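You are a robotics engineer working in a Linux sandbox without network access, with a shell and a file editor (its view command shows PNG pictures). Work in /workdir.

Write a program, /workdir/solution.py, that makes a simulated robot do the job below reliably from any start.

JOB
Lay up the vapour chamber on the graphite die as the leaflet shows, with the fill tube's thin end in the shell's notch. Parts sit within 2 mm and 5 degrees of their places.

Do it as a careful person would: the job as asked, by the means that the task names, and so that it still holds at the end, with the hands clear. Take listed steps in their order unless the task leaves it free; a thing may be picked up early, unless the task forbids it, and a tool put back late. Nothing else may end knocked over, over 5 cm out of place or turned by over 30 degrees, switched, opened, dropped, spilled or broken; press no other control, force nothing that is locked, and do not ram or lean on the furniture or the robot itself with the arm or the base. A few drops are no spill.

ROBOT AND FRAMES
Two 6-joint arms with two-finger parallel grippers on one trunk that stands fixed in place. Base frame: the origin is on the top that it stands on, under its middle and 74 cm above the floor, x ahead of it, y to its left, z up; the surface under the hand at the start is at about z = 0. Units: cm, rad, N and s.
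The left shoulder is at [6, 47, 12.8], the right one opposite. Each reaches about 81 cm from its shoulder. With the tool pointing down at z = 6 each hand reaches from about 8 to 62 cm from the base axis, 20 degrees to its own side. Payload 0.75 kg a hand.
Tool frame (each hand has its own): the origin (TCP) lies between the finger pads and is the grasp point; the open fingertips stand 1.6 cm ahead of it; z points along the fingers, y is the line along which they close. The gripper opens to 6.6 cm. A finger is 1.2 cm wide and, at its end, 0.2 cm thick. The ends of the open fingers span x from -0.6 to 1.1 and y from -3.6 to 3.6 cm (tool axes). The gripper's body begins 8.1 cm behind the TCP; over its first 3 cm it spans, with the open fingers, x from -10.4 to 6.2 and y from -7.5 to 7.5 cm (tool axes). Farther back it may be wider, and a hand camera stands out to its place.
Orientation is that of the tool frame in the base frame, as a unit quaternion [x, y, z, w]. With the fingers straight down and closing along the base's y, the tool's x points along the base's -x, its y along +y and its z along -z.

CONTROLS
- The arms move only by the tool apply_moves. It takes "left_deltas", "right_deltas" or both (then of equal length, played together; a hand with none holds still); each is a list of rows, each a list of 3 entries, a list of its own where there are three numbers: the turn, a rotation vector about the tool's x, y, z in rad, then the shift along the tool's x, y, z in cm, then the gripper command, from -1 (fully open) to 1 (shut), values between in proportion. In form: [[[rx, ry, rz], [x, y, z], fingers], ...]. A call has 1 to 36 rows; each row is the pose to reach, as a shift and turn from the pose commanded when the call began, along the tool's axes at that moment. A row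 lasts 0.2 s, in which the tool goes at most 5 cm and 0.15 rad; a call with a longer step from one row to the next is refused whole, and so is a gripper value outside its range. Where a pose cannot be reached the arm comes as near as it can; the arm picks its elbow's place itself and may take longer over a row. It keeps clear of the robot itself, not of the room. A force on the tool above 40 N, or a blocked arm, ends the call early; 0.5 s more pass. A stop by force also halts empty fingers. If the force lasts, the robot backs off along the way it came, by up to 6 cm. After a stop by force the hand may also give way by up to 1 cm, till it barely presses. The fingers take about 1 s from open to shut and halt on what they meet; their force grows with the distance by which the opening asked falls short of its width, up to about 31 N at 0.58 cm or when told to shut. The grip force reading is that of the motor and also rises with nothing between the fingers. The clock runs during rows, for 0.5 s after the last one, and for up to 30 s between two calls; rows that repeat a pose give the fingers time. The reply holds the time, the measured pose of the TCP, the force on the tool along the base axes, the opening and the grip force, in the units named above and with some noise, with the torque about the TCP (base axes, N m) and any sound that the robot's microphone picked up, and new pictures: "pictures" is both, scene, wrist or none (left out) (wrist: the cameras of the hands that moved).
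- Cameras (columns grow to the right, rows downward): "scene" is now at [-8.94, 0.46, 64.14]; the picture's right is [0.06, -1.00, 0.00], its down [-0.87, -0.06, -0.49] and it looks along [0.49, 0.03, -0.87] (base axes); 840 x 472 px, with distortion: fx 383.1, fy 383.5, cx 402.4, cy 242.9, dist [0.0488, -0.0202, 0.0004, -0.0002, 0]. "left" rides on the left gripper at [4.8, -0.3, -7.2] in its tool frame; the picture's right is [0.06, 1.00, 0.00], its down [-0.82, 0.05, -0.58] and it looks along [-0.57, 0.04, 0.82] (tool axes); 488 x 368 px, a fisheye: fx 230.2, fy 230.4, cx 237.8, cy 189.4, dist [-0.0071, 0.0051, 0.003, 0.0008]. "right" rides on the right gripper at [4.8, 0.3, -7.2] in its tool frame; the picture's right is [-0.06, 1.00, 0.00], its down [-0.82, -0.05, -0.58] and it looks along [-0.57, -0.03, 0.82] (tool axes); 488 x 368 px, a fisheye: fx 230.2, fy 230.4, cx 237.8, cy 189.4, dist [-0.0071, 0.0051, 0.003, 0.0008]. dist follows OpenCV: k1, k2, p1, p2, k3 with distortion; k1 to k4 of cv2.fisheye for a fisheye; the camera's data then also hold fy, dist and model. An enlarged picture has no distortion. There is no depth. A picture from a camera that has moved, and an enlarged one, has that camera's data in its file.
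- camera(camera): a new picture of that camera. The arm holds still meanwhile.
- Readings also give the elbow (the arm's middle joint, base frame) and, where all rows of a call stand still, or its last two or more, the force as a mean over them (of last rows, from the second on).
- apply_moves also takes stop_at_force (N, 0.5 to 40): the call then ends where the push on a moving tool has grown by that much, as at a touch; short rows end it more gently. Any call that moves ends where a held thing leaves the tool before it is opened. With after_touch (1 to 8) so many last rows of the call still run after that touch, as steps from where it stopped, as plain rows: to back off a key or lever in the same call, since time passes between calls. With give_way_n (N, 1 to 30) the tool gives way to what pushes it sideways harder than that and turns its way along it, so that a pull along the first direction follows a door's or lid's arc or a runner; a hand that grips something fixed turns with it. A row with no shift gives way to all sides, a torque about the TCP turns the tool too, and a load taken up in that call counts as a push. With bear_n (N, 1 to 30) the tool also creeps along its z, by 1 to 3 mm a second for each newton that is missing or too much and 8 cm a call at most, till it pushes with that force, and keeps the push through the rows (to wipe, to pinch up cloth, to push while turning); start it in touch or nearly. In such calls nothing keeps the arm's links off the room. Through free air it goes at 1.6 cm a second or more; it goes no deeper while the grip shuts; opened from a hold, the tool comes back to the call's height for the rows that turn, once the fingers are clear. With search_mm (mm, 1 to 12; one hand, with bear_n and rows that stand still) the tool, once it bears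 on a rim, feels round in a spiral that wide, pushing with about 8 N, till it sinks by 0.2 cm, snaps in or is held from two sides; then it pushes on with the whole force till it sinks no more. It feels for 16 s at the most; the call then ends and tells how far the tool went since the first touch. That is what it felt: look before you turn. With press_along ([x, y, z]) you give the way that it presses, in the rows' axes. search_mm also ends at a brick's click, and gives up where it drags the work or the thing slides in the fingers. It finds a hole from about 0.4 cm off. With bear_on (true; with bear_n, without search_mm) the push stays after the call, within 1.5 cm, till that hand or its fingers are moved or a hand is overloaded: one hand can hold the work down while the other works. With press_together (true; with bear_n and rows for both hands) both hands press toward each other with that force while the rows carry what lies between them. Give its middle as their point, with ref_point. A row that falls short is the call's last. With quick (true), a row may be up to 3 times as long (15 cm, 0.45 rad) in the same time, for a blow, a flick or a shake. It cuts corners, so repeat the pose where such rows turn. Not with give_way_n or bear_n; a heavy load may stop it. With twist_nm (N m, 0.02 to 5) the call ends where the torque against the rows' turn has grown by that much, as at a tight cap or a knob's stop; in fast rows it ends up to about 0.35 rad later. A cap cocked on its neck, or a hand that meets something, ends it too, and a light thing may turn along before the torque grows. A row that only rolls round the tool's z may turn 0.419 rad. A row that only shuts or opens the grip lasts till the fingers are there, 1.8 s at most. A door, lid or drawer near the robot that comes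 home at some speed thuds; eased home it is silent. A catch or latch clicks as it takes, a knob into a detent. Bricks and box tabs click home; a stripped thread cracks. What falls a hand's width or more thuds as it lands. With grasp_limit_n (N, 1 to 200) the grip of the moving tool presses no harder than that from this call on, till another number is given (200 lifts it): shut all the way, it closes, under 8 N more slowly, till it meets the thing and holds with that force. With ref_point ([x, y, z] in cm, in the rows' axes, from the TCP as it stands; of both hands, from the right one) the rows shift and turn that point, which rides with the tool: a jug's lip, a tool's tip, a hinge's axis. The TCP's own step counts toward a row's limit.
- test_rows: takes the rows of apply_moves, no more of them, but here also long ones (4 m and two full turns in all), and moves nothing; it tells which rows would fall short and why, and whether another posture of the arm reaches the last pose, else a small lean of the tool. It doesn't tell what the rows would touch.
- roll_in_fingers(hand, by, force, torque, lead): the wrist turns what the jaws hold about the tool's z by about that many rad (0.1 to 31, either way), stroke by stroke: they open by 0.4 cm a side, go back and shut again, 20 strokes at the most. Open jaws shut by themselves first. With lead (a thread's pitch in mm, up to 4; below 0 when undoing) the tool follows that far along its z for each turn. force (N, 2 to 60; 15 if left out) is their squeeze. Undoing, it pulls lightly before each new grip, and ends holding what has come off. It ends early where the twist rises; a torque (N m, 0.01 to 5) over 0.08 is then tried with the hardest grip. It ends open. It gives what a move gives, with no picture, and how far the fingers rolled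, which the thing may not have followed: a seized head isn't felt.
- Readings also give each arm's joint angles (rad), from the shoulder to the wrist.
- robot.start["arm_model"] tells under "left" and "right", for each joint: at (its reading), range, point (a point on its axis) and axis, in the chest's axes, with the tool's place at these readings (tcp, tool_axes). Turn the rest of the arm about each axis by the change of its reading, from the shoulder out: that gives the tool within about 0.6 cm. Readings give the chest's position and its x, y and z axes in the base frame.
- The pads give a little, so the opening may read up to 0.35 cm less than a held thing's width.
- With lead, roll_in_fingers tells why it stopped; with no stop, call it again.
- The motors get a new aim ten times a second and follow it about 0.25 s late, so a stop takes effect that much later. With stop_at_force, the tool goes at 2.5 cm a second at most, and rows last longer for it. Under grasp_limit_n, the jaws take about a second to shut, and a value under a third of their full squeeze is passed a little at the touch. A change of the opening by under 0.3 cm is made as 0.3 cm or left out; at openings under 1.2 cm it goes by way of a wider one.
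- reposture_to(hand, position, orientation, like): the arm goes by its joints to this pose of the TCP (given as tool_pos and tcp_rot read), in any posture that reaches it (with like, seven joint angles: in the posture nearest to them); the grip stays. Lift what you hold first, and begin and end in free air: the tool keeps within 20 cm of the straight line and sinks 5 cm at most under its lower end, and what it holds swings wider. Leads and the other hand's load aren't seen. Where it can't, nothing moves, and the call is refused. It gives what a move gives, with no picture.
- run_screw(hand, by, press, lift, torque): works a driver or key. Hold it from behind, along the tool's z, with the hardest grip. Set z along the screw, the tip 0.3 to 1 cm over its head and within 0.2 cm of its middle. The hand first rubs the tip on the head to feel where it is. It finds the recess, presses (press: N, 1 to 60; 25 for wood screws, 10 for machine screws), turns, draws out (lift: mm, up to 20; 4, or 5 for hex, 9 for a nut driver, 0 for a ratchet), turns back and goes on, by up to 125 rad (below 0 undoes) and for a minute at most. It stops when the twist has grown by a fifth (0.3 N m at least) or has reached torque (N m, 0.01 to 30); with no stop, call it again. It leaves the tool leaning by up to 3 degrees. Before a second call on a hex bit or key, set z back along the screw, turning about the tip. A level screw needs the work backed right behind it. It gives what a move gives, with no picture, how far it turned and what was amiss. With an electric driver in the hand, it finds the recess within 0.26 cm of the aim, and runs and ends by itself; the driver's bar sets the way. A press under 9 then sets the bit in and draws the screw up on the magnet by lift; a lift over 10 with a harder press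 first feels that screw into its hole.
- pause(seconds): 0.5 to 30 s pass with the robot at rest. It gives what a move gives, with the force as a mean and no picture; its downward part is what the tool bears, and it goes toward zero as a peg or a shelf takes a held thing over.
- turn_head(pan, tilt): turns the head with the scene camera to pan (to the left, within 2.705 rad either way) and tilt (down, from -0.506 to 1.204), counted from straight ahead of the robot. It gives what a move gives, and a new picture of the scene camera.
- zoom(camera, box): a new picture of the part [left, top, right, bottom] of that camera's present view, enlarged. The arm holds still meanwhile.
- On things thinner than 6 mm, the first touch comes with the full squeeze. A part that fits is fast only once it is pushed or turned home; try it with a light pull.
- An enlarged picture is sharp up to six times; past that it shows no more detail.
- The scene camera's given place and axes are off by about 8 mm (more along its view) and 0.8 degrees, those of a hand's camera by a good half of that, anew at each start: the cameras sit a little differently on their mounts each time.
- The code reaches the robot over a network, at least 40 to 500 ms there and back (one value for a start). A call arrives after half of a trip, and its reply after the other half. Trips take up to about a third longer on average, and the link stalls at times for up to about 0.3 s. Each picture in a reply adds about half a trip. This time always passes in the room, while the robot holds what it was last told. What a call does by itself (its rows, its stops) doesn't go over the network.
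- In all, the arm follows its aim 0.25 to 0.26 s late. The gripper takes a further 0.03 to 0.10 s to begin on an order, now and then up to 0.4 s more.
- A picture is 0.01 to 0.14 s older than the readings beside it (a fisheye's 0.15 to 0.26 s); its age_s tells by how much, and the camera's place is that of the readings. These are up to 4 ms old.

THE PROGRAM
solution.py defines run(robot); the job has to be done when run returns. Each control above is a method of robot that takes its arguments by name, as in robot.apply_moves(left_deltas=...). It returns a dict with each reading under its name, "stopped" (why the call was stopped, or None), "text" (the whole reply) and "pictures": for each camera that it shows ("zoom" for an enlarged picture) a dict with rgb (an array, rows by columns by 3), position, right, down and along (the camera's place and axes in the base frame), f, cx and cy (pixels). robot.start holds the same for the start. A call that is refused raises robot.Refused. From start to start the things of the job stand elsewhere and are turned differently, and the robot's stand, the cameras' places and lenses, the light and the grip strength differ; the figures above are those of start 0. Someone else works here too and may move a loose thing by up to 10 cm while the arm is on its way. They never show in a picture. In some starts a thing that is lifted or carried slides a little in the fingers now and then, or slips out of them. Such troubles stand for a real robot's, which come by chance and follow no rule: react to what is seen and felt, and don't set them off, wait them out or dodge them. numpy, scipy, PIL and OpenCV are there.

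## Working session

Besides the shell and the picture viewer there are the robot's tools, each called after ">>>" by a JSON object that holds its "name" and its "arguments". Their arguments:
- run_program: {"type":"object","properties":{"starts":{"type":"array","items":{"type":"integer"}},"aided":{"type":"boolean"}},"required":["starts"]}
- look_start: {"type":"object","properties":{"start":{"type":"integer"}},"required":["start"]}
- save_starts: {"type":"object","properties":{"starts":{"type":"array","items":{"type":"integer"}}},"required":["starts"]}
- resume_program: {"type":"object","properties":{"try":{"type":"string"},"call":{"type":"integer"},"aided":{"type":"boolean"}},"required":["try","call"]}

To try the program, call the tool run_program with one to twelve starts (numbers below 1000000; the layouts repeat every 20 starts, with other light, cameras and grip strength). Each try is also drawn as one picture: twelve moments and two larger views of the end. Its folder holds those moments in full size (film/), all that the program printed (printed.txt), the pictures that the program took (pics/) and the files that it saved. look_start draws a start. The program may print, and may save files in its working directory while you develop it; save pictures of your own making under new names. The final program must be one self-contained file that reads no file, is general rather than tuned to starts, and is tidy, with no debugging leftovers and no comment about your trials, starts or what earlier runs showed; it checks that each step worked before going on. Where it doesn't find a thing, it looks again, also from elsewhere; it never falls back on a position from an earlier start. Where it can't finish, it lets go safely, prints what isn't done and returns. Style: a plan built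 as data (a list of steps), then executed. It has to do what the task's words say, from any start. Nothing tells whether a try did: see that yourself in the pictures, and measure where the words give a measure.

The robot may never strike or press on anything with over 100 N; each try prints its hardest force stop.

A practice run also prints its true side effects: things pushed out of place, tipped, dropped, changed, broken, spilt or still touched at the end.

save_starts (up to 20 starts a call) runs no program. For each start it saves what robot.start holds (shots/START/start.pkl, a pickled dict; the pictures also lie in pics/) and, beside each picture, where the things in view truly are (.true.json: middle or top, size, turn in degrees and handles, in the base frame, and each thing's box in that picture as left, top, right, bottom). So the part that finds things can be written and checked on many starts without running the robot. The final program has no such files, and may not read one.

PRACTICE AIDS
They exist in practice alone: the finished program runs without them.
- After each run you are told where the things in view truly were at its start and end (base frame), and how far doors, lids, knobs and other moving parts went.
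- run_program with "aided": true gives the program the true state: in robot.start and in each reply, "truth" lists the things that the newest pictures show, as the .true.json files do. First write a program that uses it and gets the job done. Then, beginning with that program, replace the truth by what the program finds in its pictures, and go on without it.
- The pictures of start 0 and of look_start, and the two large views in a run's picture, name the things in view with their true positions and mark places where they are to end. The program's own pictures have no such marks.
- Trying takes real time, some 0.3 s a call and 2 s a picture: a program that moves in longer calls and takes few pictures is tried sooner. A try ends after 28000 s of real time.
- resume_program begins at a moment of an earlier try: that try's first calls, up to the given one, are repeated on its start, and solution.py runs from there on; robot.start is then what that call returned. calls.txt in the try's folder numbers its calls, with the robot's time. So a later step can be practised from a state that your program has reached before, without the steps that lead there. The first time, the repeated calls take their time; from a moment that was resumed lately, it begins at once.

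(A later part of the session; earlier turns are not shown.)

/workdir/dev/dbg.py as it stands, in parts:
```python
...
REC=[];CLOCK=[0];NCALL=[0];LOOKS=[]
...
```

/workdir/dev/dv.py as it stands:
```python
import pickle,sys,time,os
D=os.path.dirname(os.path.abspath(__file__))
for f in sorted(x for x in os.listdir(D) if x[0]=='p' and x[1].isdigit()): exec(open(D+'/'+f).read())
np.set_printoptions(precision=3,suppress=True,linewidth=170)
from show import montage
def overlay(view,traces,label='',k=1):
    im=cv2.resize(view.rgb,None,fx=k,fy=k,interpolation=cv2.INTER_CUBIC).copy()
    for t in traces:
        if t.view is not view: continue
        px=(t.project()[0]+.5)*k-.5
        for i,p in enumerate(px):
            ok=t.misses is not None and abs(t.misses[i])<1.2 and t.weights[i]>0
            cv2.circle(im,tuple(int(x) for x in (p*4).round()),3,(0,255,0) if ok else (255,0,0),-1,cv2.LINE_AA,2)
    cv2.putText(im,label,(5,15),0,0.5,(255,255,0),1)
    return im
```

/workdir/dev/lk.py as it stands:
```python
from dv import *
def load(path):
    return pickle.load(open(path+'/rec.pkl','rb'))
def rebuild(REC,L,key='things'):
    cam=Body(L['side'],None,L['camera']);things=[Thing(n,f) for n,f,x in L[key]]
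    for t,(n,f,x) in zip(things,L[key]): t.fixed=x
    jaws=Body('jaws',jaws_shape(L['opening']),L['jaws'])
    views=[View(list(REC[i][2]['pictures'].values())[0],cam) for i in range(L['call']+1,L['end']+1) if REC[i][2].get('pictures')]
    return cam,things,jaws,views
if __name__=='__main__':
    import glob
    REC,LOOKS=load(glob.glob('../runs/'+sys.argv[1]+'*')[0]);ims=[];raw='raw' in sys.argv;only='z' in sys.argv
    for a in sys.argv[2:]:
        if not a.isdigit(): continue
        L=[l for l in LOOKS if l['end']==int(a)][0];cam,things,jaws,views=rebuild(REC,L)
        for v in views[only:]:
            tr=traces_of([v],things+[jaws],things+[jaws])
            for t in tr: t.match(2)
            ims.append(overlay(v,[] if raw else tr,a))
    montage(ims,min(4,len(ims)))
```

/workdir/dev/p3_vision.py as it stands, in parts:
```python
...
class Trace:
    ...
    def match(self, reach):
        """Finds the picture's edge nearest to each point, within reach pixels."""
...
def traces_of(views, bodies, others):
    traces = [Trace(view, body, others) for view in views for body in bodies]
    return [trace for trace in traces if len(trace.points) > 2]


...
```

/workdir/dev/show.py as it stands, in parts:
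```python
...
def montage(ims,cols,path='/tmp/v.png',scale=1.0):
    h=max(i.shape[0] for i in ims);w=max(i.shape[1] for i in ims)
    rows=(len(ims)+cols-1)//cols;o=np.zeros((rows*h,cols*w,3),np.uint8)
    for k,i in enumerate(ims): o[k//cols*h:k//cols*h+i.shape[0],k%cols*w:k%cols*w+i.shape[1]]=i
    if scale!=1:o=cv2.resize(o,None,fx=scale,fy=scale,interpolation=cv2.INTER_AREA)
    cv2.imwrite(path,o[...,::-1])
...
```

```bash
cd /workdir/dev; export OMP_NUM_THREADS=1 OPENBLAS_NUM_THREADS=1; cat ../shots/0/pics/000_scene.true.json | python -c "
import json,sys
d=json.load(sys.stdin)
for t in (d if isinstance(d,list) else d.get('things',d)): print(t)" | cut -c1-260; python lk.py 012_start0 116 119 124 131 raw; cat show.py
```

```text
{'name': 'milled shell', 'centre': [4.0, 25.1, 2.3], 'size': [12.4, 5.2, 1.0], 'yaw': -94.0, 'tilt': 0, 'foot_top_z': [1.8, 2.8], 'box': [204, 335, 294, 381]}
{'name': 'holed wick', 'centre': [12.4, 24.5, 1.9], 'size': [8.9, 4.0, 0.2], 'yaw': -94.0, 'tilt': 0, 'foot_top_z': [1.8, 2.0], 'box': [239, 291, 298, 322]}
{'name': 'sintered ring', 'centre': [21.2, -19.0, 2.0], 'size': [1.6, 1.6, 0.4], 'yaw': -95.0, 'tilt': 0, 'foot_top_z': [1.8, 2.2], 'box': [518, 270, 528, 279]}
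{'name': 'sintered ring', 'centre': [20.8, -23.5, 2.0], 'size': [1.6, 1.6, 0.4], 'yaw': -95.0, 'tilt': 0, 'foot_top_z': [1.8, 2.2], 'box': [545, 273, 555, 283]}
{'name': 'sintered ring', 'centre': [20.3, -27.9, 2.0], 'size': [1.6, 1.6, 0.4], 'yaw': -95.0, 'tilt': 0, 'foot_top_z': [1.8, 2.2], 'box': [571, 278, 582, 287]}
{'name': 'fill tube', 'centre': [16.3, -25.3, 2.2], 'size': [0.8, 5.7, 0.8], 'yaw': -95.0, 'tilt': 0, 'foot_top_z': [1.8, 2.6], 'box': [562, 287, 569, 320]}
{'name': 'closing sheet', 'centre': [20.9, 23.9, 1.9], 'size': [12.4, 5.2, 0.2], 'yaw': -94.0, 'tilt': 0, 'foot_top_z': [1.8, 2.1], 'box': [245, 245, 320, 279]}
{'name': 'pressure block', 'centre': [5.6, -12.6, 1.5], 'size': [12.8, 4.6, 3.0], 'yaw': 106.0, 'tilt': 0, 'foot_top_z': [0.0, 3.0], 'box': [447, 340, 535, 390]}
{'name': 'ring weight', 'centre': [30.2, -12.5, 1.3], 'size': [5.0, 5.0, 2.6], 'yaw': -46.0, 'tilt': 0, 'foot_top_z': [0.0, 2.6], 'box': [470, 216, 499, 245]}
{'name': 'lay-up leaflet', 'centre': [46.6, 16.0, 13.3], 'size': [42.0, 19.3, 26.5], 'yaw': -91.0, 'tilt': 0, 'foot_top_z': [0.0, 26.5], 'box': [204, 17, 463, 204]}
{'name': 'pegged board', 'centre': [18.2, -23.2, 1.1], 'size': [14.0, 10.0, 2.2], 'yaw': -95.0, 'tilt': 0, 'foot_top_z': [0.0, 2.2], 'box': [505, 264, 591, 331]}
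{'name': 'ribbed board', 'centre': [12.4, 24.5, 0.9], 'size': [14.4, 25.0, 1.8], 'yaw': -94.0, 'tilt': 0, 'foot_top_z': [0.0, 1.8], 'box': [201, 241, 329, 394]}
{'name': 'mesh roll', 'centre': [53.0, -42.0, 8.0], 'size': [6.9, 6.9, 16.0], 'yaw': -80.0, 'tilt': 0, 'foot_top_z': [0.0, 16.0], 'box': [599, 79, 680, 164]}
{'name': 'mesh roll', 'centre': [51.5, -51.5, 8.0], 'size': [6.9, 6.9, 16.0], 'yaw': -105.0, 'tilt': 0, 'foot_top_z': [0.0, 16.0], 'box': [645, 86, 738, 172]}
import pickle,sys,cv2,numpy as np
def montage(ims,cols,path='/tmp/v.png',scale=1.0):
    h=max(i.shape[0] for i in ims);w=max(i.shape[1] for i in ims)
    rows=(len(ims)+cols-1)//cols;o=np.zeros((rows*h,cols*w,3),np.uint8)
    for k,i in enumerate(ims): o[k//cols*h:k//cols*h+i.shape[0],k%cols*w:k%cols*w+i.shape[1]]=i
    if scale!=1:o=cv2.resize(o,None,fx=scale,fy=scale,interpolation=cv2.INTER_AREA)
    cv2.imwrite(path,o[...,::-1])
if __name__=='__main__':
    LOG,P=pickle.load(open(sys.argv[1]+'/log.pkl','rb'));D={t:c for t,c,r in P}
    ims=[]
    for t in sys.argv[3:]:
        i=D[t]['rgb'].copy();cv2.putText(i,t,(5,15),0,0.5,(255,255,0),1);ims.append(i)
    montage(ims,int(sys.argv[2]))
```

View /tmp/v.png

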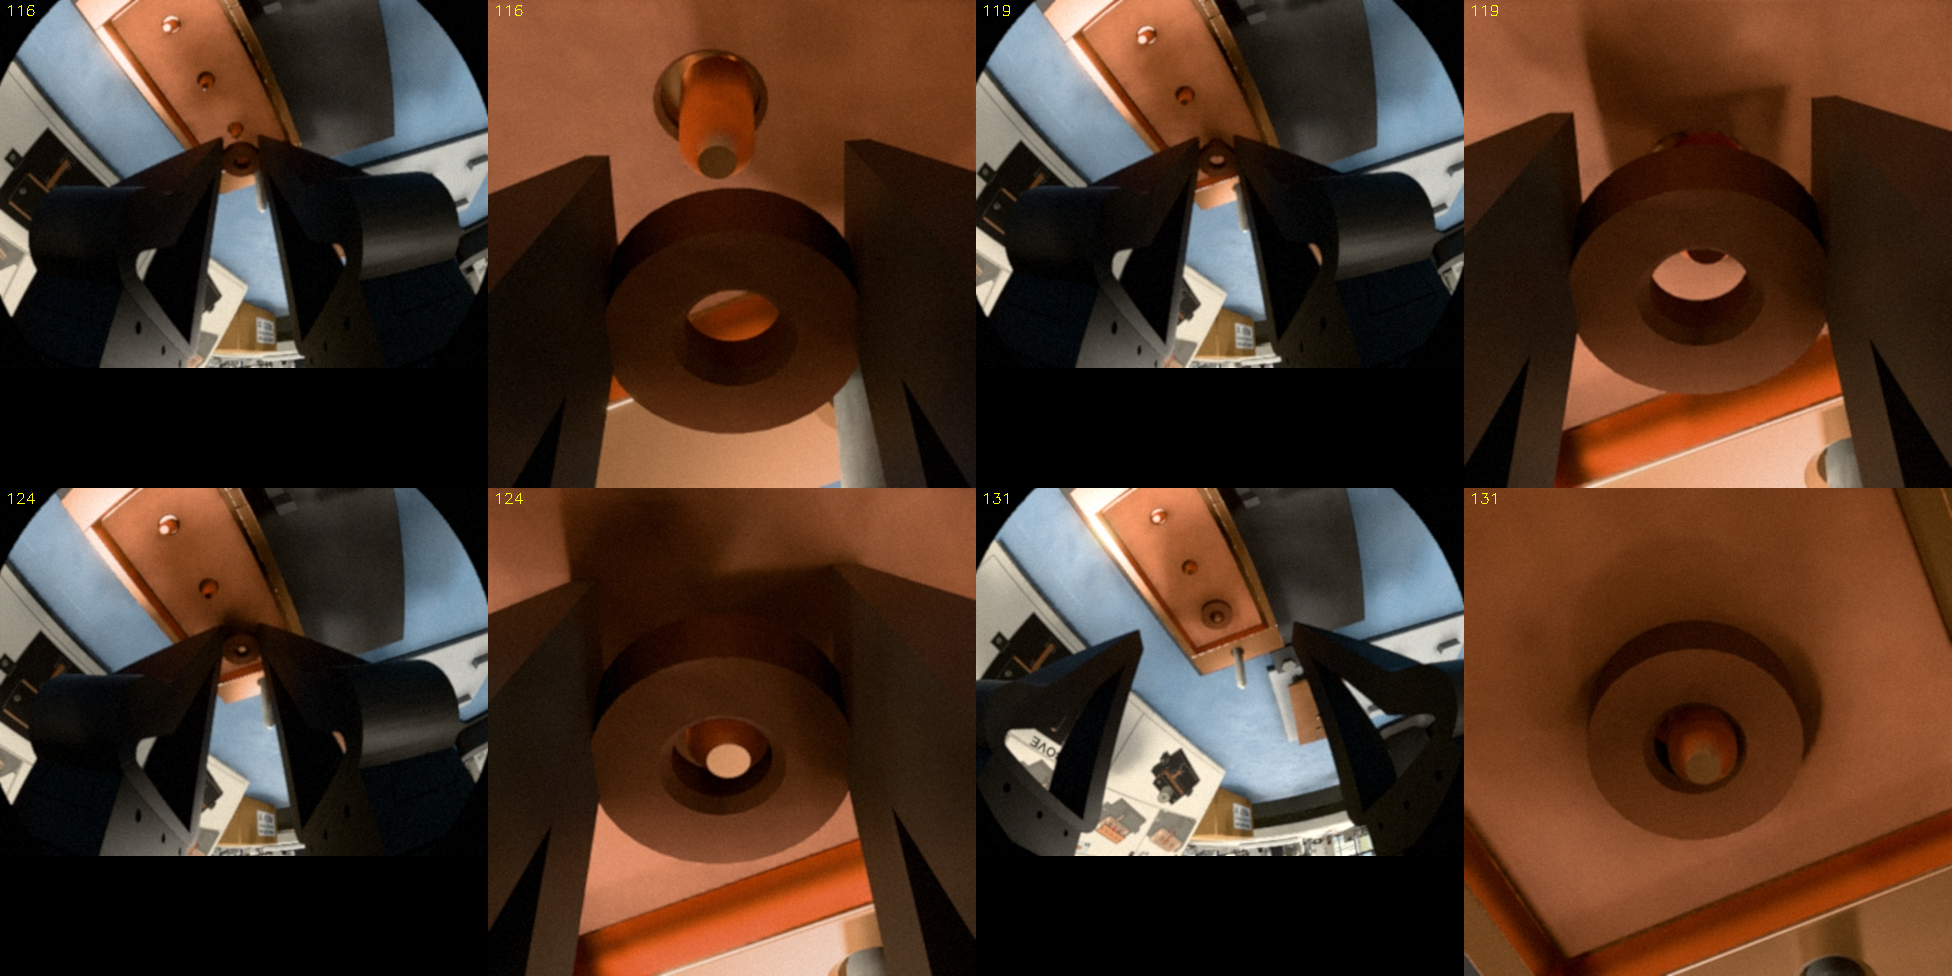

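```bash
cd /workdir/dev; export OMP_NUM_THREADS=1 OPENBLAS_NUM_THREADS=1; cat > q2.py <<'E'
from lk import *
import glob
ims=[]
for a in sys.argv[2:]:
    r,e=a.split(':');REC,LOOKS=load(glob.glob('../runs/'+r+'*')[0])
    L=[l for l in LOOKS if l['end']==int(e)][0];cam,things,jaws,views=rebuild(REC,L);v=views[-1]
    tr=traces_of([v],things+[jaws],things+[jaws])
    for t in tr: t.match(2)
    ims+= [overlay(v,[],a,2),overlay(v,tr,a,2)] if sys.argv[1]=='both' else [overlay(v,tr if sys.argv[1]=='o' else [],a,2)]
montage(ims,2)
E
python q2.py both 012_start5:24 012_start5:64; cat pshapes.py cal2.py
```

```text
G0=dict(bx=8.5,by0=-9.2,by1=4.1,bh=1.5,px=6.2,py=1.9,ph=3.0,pinx=5.4,pinr=.25,pint=6.6,pinc=.4,pinr2=.1,
 fx=2.6,fw=1.0,fy1=-3.6,fy2=-7.2,ft=.25,fh=4.2,fs=3.45,fi=.45,fi2=.68,fm=3.85,sy0=-8.6,sy1=-8.0,sh=3.85,cx0=8.2,cx1=10.5,cy=-2.55,cw=1.0,ch=1.9,ox=9.6,orad=.55,oh=2.3,
 L=6.2,W=2.6,H=1.0,cl=4.6,cwid=2.2,cf=.3,hx=5.4,hr=.3,hc=.4,postx=2.7,postr=.22,postt=1.2,postc=.2,postr2=.12,nx=2.6,nw=.3,nz=.5,
 wl=4.45,ww=2.0,wh=.2,wr=.3,wx=2.7, sl=6.2,sw=2.6,st=.25,sr=.3,sr2=.3,sx=5.4,sx2=2.7,
 rr=.8,rh=.4,ri=.3,rc=.4,tr=.4,tr2=.25,ty0=-2.85,ty1=1.7,ty2=2.1,ty3=2.85,
 kl=6.4,kw=2.3,kh=1.5,kx=5.4,kr=.3,kc=.4,kp=.4,kt=3.0,kpc=.3,kp2=.2,gr=2.5,gh=2.6,gi=.45,gc=.6,
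 rbx=7.2,rby=12.5,rbh=.6,pbx=7.0,pby=5.0,pbh=.6)
class O:
    def __init__(s,d): s.__dict__.update(d)
def shapes(G):
    g=O(G);S={}
    s=S['die']=Shape()
    s.box((-g.bx,g.bx),(g.by0,g.by1),(0,g.bh));s.box((-g.px,g.px),(-g.py,g.py),(g.bh,g.ph))
    for k in(-1,1):
        s.lathe((k*g.pinx,0,0),[(g.ph,g.pinr),(g.pint-g.pinc,g.pinr),(g.pint,g.pinr2)],[0,2])
        s.box(sorted((k*g.cx0,k*g.cx1)),(g.cy-g.cw,g.cy+g.cw),(g.bh,g.ch),foot=False)
        s.box(sorted((k*g.bx,k*g.cx1)),(g.cy-g.cw,g.cy+g.cw),(0,g.bh),edges=False)
        s.path(*[(k*g.ox+g.orad*np.sin(a),g.cy+g.orad*np.cos(a),g.oh) for a in np.arange(7)*np.pi/3])
    for y in(g.fy1,g.fy2):
        ys=(y-g.ft,y+g.ft)
        s.box((g.fx-g.fw,g.fx+g.fw),ys,(g.bh,g.fs),edges=False);s.rectangle((g.fx-g.fi,g.fx+g.fi),ys,g.fs)
        for k in(-1,1):
            s.solid([(g.fx+k*x,yy,z) for yy in ys for x,z in((g.fi,g.fs),(g.fi,g.fm),(g.fi2,g.fh),(g.fw,g.fh),(g.fw,g.fs))])
            s.rectangle((g.fx+k*g.fi2,g.fx+k*g.fw),ys,g.fh)
            for yy in ys: s.path((g.fx+k*g.fw,yy,g.bh),(g.fx+k*g.fw,yy,g.fh));s.path((g.fx+k*g.fi,yy,g.fs),(g.fx+k*g.fi,yy,g.fm),(g.fx+k*g.fi2,yy,g.fh))
    s.box((g.fx-g.fw,g.fx+g.fw),(g.sy0,g.sy1),(g.bh,g.sh),foot=False)
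    s=S['shell']=Shape()
    s.box((-g.L,g.L),(-g.W,g.W),(0,g.cf),bores=[(k*g.hx,0,g.hr) for k in(-1,1)],edges=False)
    for k in(-1,1):
        s.box(sorted((k*g.cl,k*g.L)),(-g.W,g.W),(0,g.H),bores=[(k*g.hx,0,g.hc)],edges=False)
        s.box((-g.L,g.L),sorted((k*g.cwid,k*g.W)),(0,g.H),edges=False)
        s.circle((k*g.hx,0,g.H),g.hc);s.circle((k*g.hx,0,.1),g.hr)
        for j in(-1,1): s.path((k*g.L,j*g.W,0),(k*g.L,j*g.W,g.H))
    s.rectangle((-g.L,g.L),(-g.W,g.W),0);s.rectangle((-g.L,g.L),(-g.W,g.W),g.H)
    s.rectangle((-g.cl,g.cl),(-g.cwid,g.cwid),g.H);s.rectangle((-g.cl,g.cl),(-g.cwid,g.cwid),g.cf)
    for k in(-1,1): s.path((g.nx+k*g.nw,-g.cwid,g.H),(g.nx+k*g.nw,-g.W,g.H),(g.nx+k*g.nw,-g.W,g.nz))
    s.path((g.nx-g.nw,-g.W,g.nz),(g.nx+g.nw,-g.W,g.nz))
    for k in(-1,0,1): s.lathe((k*g.postx,0,0),[(g.cf,g.postr),(g.postt-g.postc,g.postr),(g.postt,g.postr2)],[0,2])
    def plate(l,w,h,holes):
        s=Shape();s.box((-l,l),(-w,w),(0,h),bores=holes)
        for x,y,r in holes:
            s.circle((x,y,0),r);s.circle((x,y,h),r)
        return s
    S['wick']=plate(g.wl,g.ww,g.wh,[(k*g.wx,0,g.wr) for k in(-1,0,1)])
    S['sheet']=plate(g.sl,g.sw,g.st,[(k*g.sx2,0,g.sr2) for k in(-1,0,1)]+[(k*g.sx,0,g.sr) for k in(-1,1)])
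    s=S['ring']=Shape();s.lathe((0,0,0),[(0,g.rr),(g.rh,g.rr)],[0,1],bores=[(0,0,g.rc)]);s.circle((0,0,g.rh),g.rc);s.circle((0,0,g.rh-(g.rc-g.ri)),g.ri)
    s=S['tube']=Shape();s.lathe((0,0,0),[(g.ty0,g.tr),(g.ty1,g.tr),(g.ty2,g.tr2)],[0],axis=(0,1,0));s.lathe((0,0,0),[(g.ty2,g.tr2),(g.ty3,g.tr2)],[1],axis=(0,1,0))
    s=S['block']=Shape();s.box((-g.kl,g.kl),(-g.kw,g.kw),(0,g.kh),bores=[(k*g.kx,0,g.kc) for k in(-1,1)])
    for k in(-1,1): s.circle((k*g.kx,0,g.kh),g.kc);s.circle((k*g.kx,0,g.kh-(g.kc-g.kr)),g.kr)
    s.lathe((0,0,0),[(g.kh,g.kp),(g.kt-g.kpc,g.kp),(g.kt,g.kp2)],[0,2])
    s=S['weight']=Shape();s.lathe((0,0,0),[(0,g.gr),(g.gh,g.gr)],[0,1],bores=[(0,0,g.gc)]);s.circle((0,0,g.gh),g.gc);s.circle((0,0,g.gh-(g.gc-g.gi)),g.gi)
    s=S['ribbed']=Shape();s.box((-g.rbx,g.rbx),(-g.rby,g.rby),(0,g.rbh))
    s=S['pegged']=Shape();s.box((-g.pbx,g.pbx),(-g.pby,g.pby),(0,g.pbh))
    return S
from dv import *
exec(open('pshapes.py').read())
def bundle(V,B,cams,G,free,campri,bodypri,rounds,sigG=0.08,fmask=True):
    Gp=dict(G)
    for reach in rounds:
        S=shapes(G);dS={k:shapes({**G,k:G[k]+1e-5}) for k in free}
        for b in B:b.shape=S[b.name]
        nodes=list(cams.values())+B;slot={n:slice(6*i,6*i+6) for i,n in enumerate(nodes)};n0=6*len(nodes);N=n0+len(free)
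        pri={**campri,**bodypri}
        stiff=np.r_[np.concatenate([1/pri[n][1]**2 for n in nodes]),[1/(sigG if k not in FIX else 1e-4)**2 for k in free]]
        A=np.diag(stiff);b_=stiff*np.r_[np.concatenate([gap(pri[n][0],n.frame) for n in nodes]),[FIX.get(k,Gp[k])-G[k] for k in free]]
        tr=traces_of(V,B,B)
        for t in tr:
            t.match(reach);px,nm,_=t.project();w=t.weights/(1+(t.misses/(0.4*reach))**2)**2
            if fmask and t.view.camera.name!='scene':
                d=apply(inverse(t.view.camera.frame)@t.body.frame,t.points);a=d[:,:2]/d[:,2:]
                w=w*~((abs(a[:,0])>0.27-0.02*a[:,1])&(a[:,1]>-0.2+0.45*(abs(a[:,0])-0.35)))
            J=np.zeros((len(px),N));sl=t.slopes(nm)
            for n,bl in sl.items():J[:,slot[n]]=bl
            eye=apply(inverse(t.body.frame),t.view.camera.position);full=t.body.shape.edges(eye)[0]
            from scipy.spatial import cKDTree
            idx=cKDTree(full).query(t.points)[1];g=sl[t.body][:,:3]@t.body.frame[:3,:3]
            for i,k in enumerate(free):
                f2=dS[k][t.body.name].edges(eye)[0]
                if f2.shape==full.shape:
                    dd=(f2[idx]-full[idx])/1e-5
                    if abs(dd).max()<50: J[:,n0+i]=(dd*g).sum(1)
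            m=np.where(w>0,t.misses,0);A+=(J.T*w)@J;b_+=J.T@(w*m)
        C=np.linalg.inv(A);d=C@b_
        for n in nodes:n.frame=nudge(n.frame,d[slot[n]])
        for i,k in enumerate(free):G[k]+=d[n0+i]
        print(reach,round(agreement(tr),3),end='; ',flush=True)
    print();print(' '.join('%s=%.3f(%.0f)'%(k,G[k],1000*np.sqrt(C[n0+i,n0+i])) for i,k in enumerate(free)))
FIX=dict(L=6.2,sl=6.2,W=2.6,sw=2.6,rh=.4,kl=6.4,kw=2.3,gr=2.5,ww=2.0)
if __name__=='__main__':
    LOG,P=pickle.load(open('../runs/004_start0/log.pkl','rb'));bs,cs=pickle.load(open('cal0.pkl','rb'))
    G=dict(G0);G.update(postx=2.8,wx=2.8,sx2=2.8,pint=6.6,postr=.25,postr2=.13,bh=1.6,ph=3.2,fh=4.2,fs=3.3,fm=3.8,sh=3.9,ch=2.0,oh=2.45,ft=.3,by1=4.2,cy=-2.5,wr=.33,sr2=.35,kh=1.6,H=.95,nz=.37,rbh=.7,pinc=.25)
    B=[Body(n,None,f) for n,f in bs];cams={k:Body(k,None,f) for k,f in cs.items()};V={}
    for t,c,_ in P:
        key='scene' if t=='scene' or t.startswith('s_') else t.split('_')[0]
        if 'model' not in c: V[t]=View(c,cams[key])
    bundle(list(V.values()),B,cams,G,list(G),{c:(c.frame,spread(1,1,.03,.03)) for c in cams.values()},{b:(b.frame,spread(.3,.002 if abs(b.position[2])<.1 else .01,.0002,.02)) for b in B},[6,6,5,5,4,4,3,3,3,2,2,2,2,1.5,1.5])
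    for b in B: print(b.name,b.position)
    pickle.dump(([(b.name,b.frame) for b in B],{k:c.frame for k,c in cams.items()},G),open('cal1.pkl','wb'))
    ims=[]
    for t in ['diefront_1','dieside_2','shellside_0','shellside_1','ringside_0','shell_1']:
        tr=traces_of([V[t]],B,B);[x.match(2) for x in tr];ims.append(overlay(V[t],tr,t))
    montage(ims,3)
```

View /tmp/v.png

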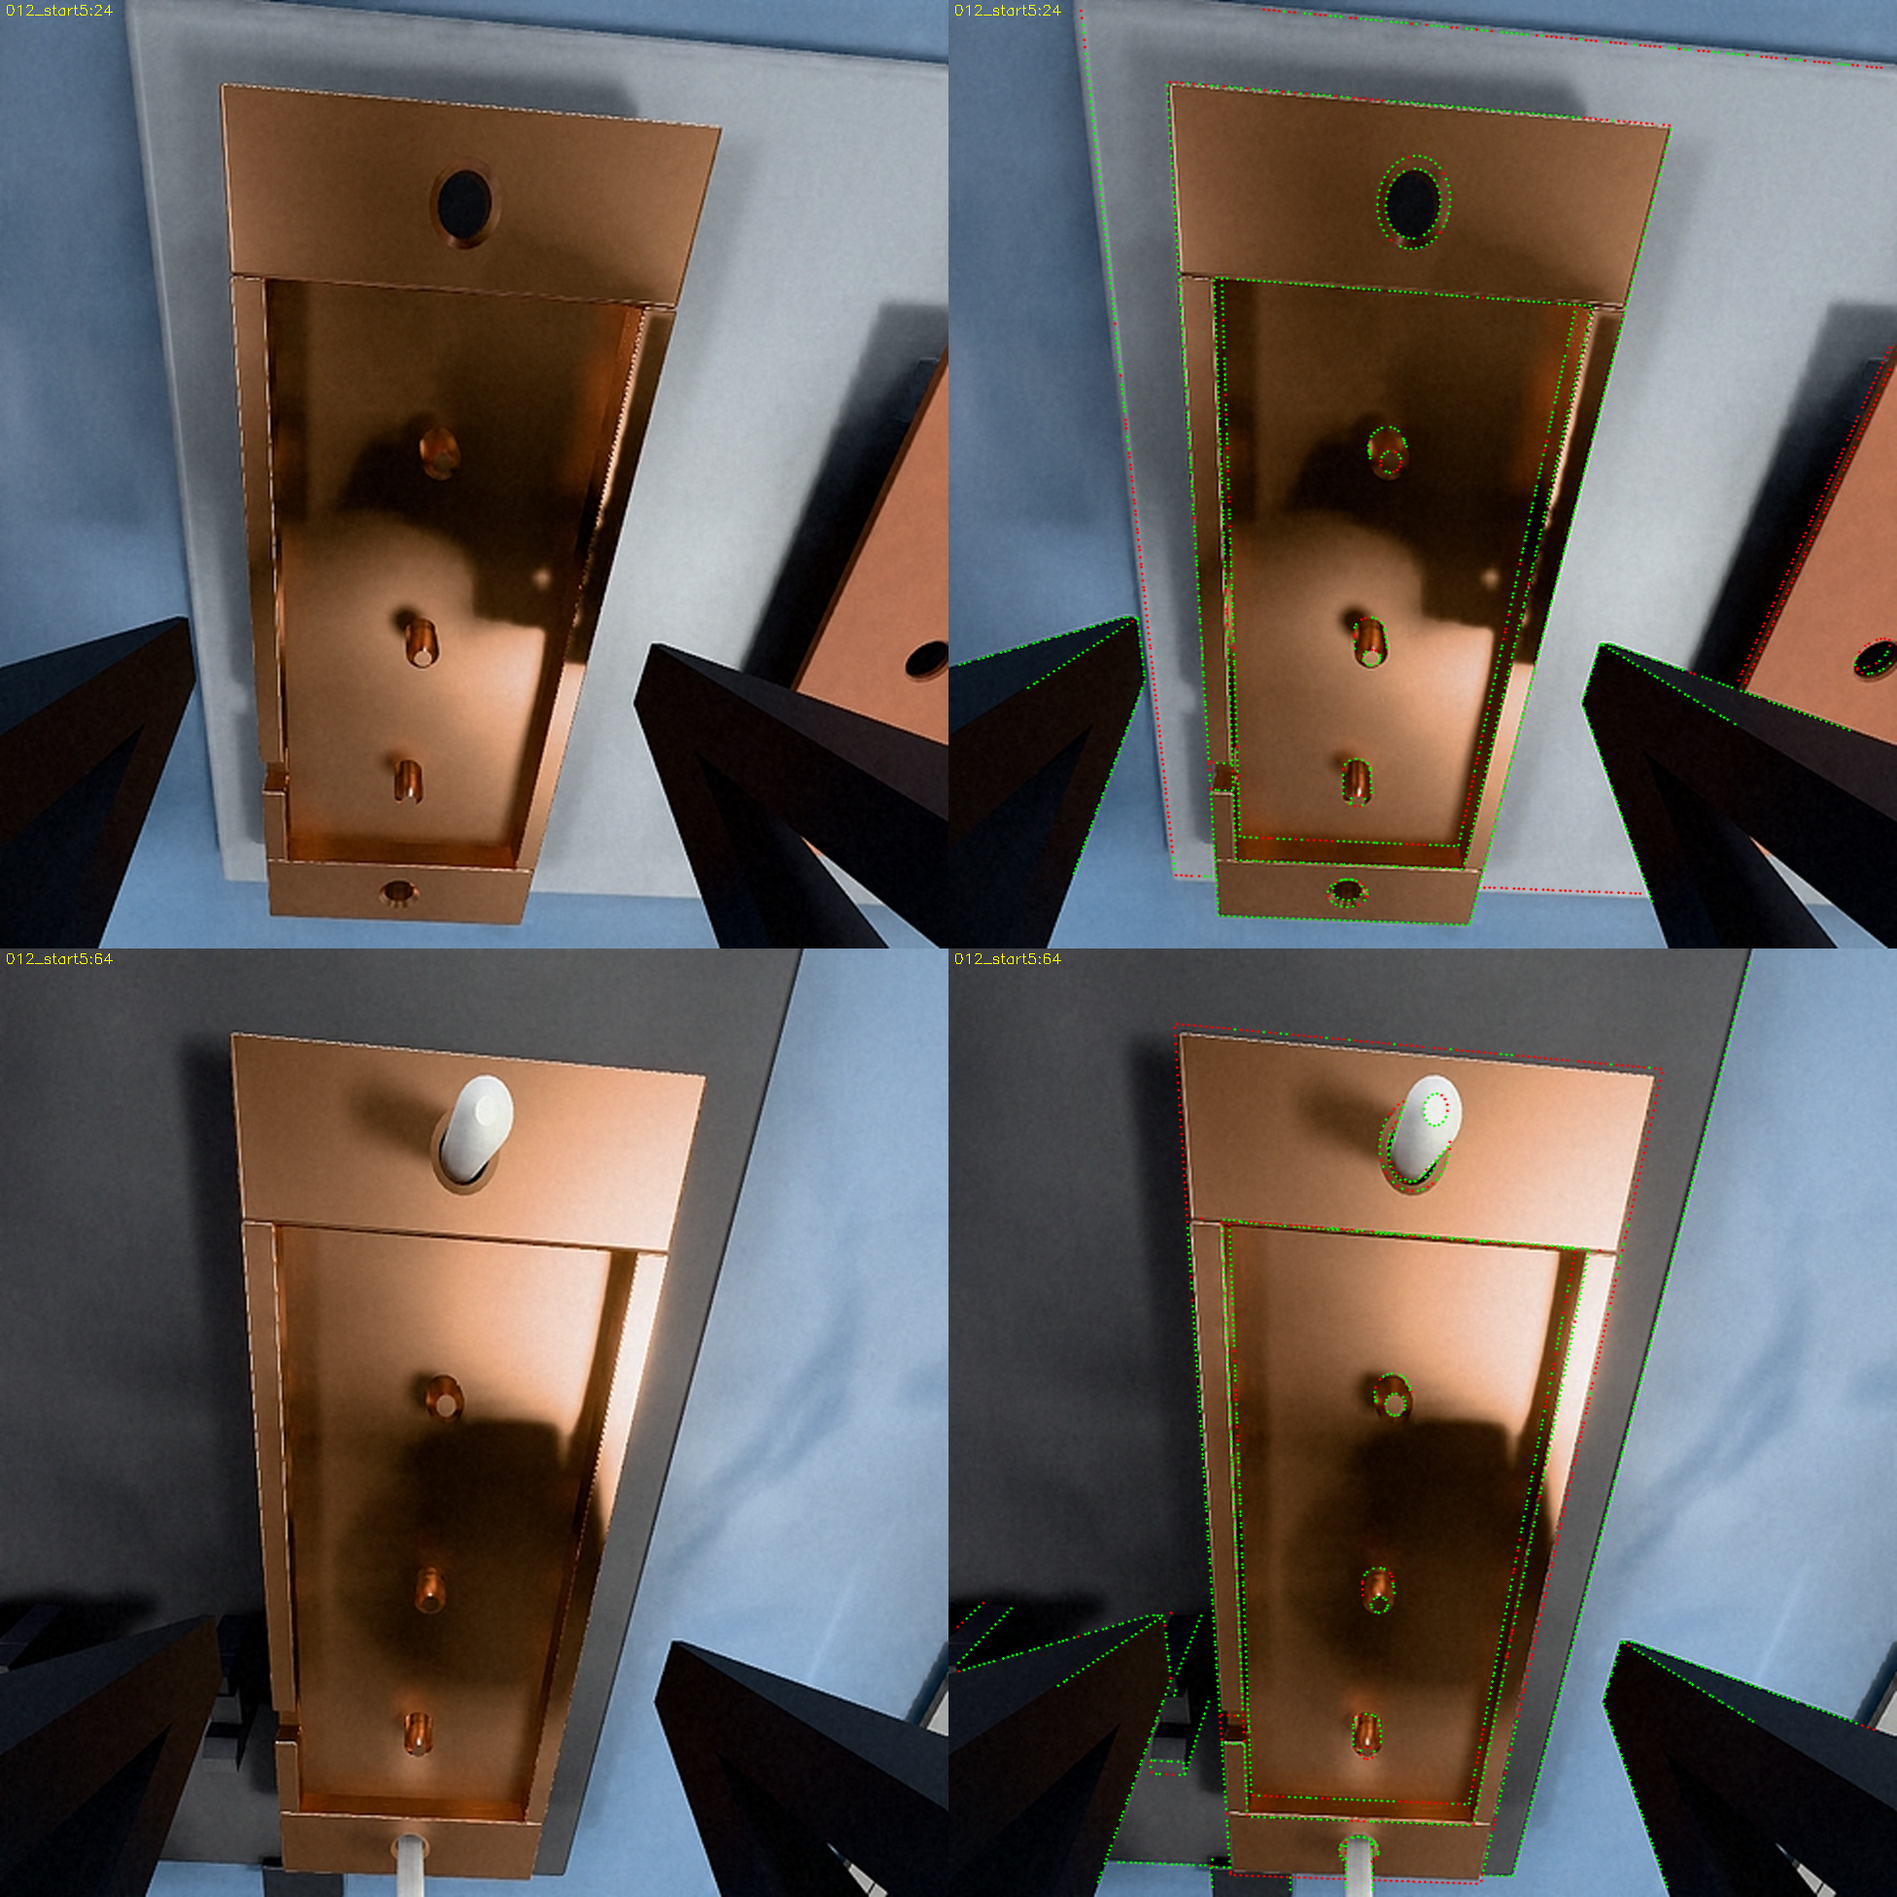

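```bash
cd /workdir/dev; export OMP_NUM_THREADS=1 OPENBLAS_NUM_THREADS=1; python - <<'E'
from dv import *
LOG,P=pickle.load(open('../runs/004_start0/log.pkl','rb'))
print([t for t,c,r in P])
D={t:c for t,c,r in P}
ims=[]
for t in [t for t,c,r in P if 'model' not in c and not t.startswith('s')or t.startswith('shellside') and 'model' not in c]:
    i=D[t]['rgb'].copy();cv2.putText(i,t,(5,15),0,0.5,(255,255,0),1);ims.append(i)
montage(ims,5,scale=0.8)
E
```

```text
['scene', 's_die', 's_shell', 's_wick', 's_sheet', 's_peg', 's_block', 's_weight', 'shell', 'shell_w', 'shell_0', 'shell_1', 'shell_2', 'wick', 'wick_w', 'wick_0', 'wick_1', 'sheet', 'sheet_w', 'sheet_0', 'sheet_1', 'shellside', 'shellside_w', 'shellside_0', 'shellside_1', 'die', 'die_w', 'die_0', 'die_1', 'dieside', 'dieside_w', 'dieside_0', 'dieside_1', 'dieside_2', 'diefront', 'diefront_w', 'diefront_0', 'diefront_1', 'ring', 'ring_w', 'ring_0', 'ring_1', 'ring_2', 'ringside', 'ringside_w', 'ringside_0', 'ringside_1', 'ringside_2', 'weight', 'weight_w', 'weight_0', 'block', 'block_w', 'block_0', 'block_1']
```

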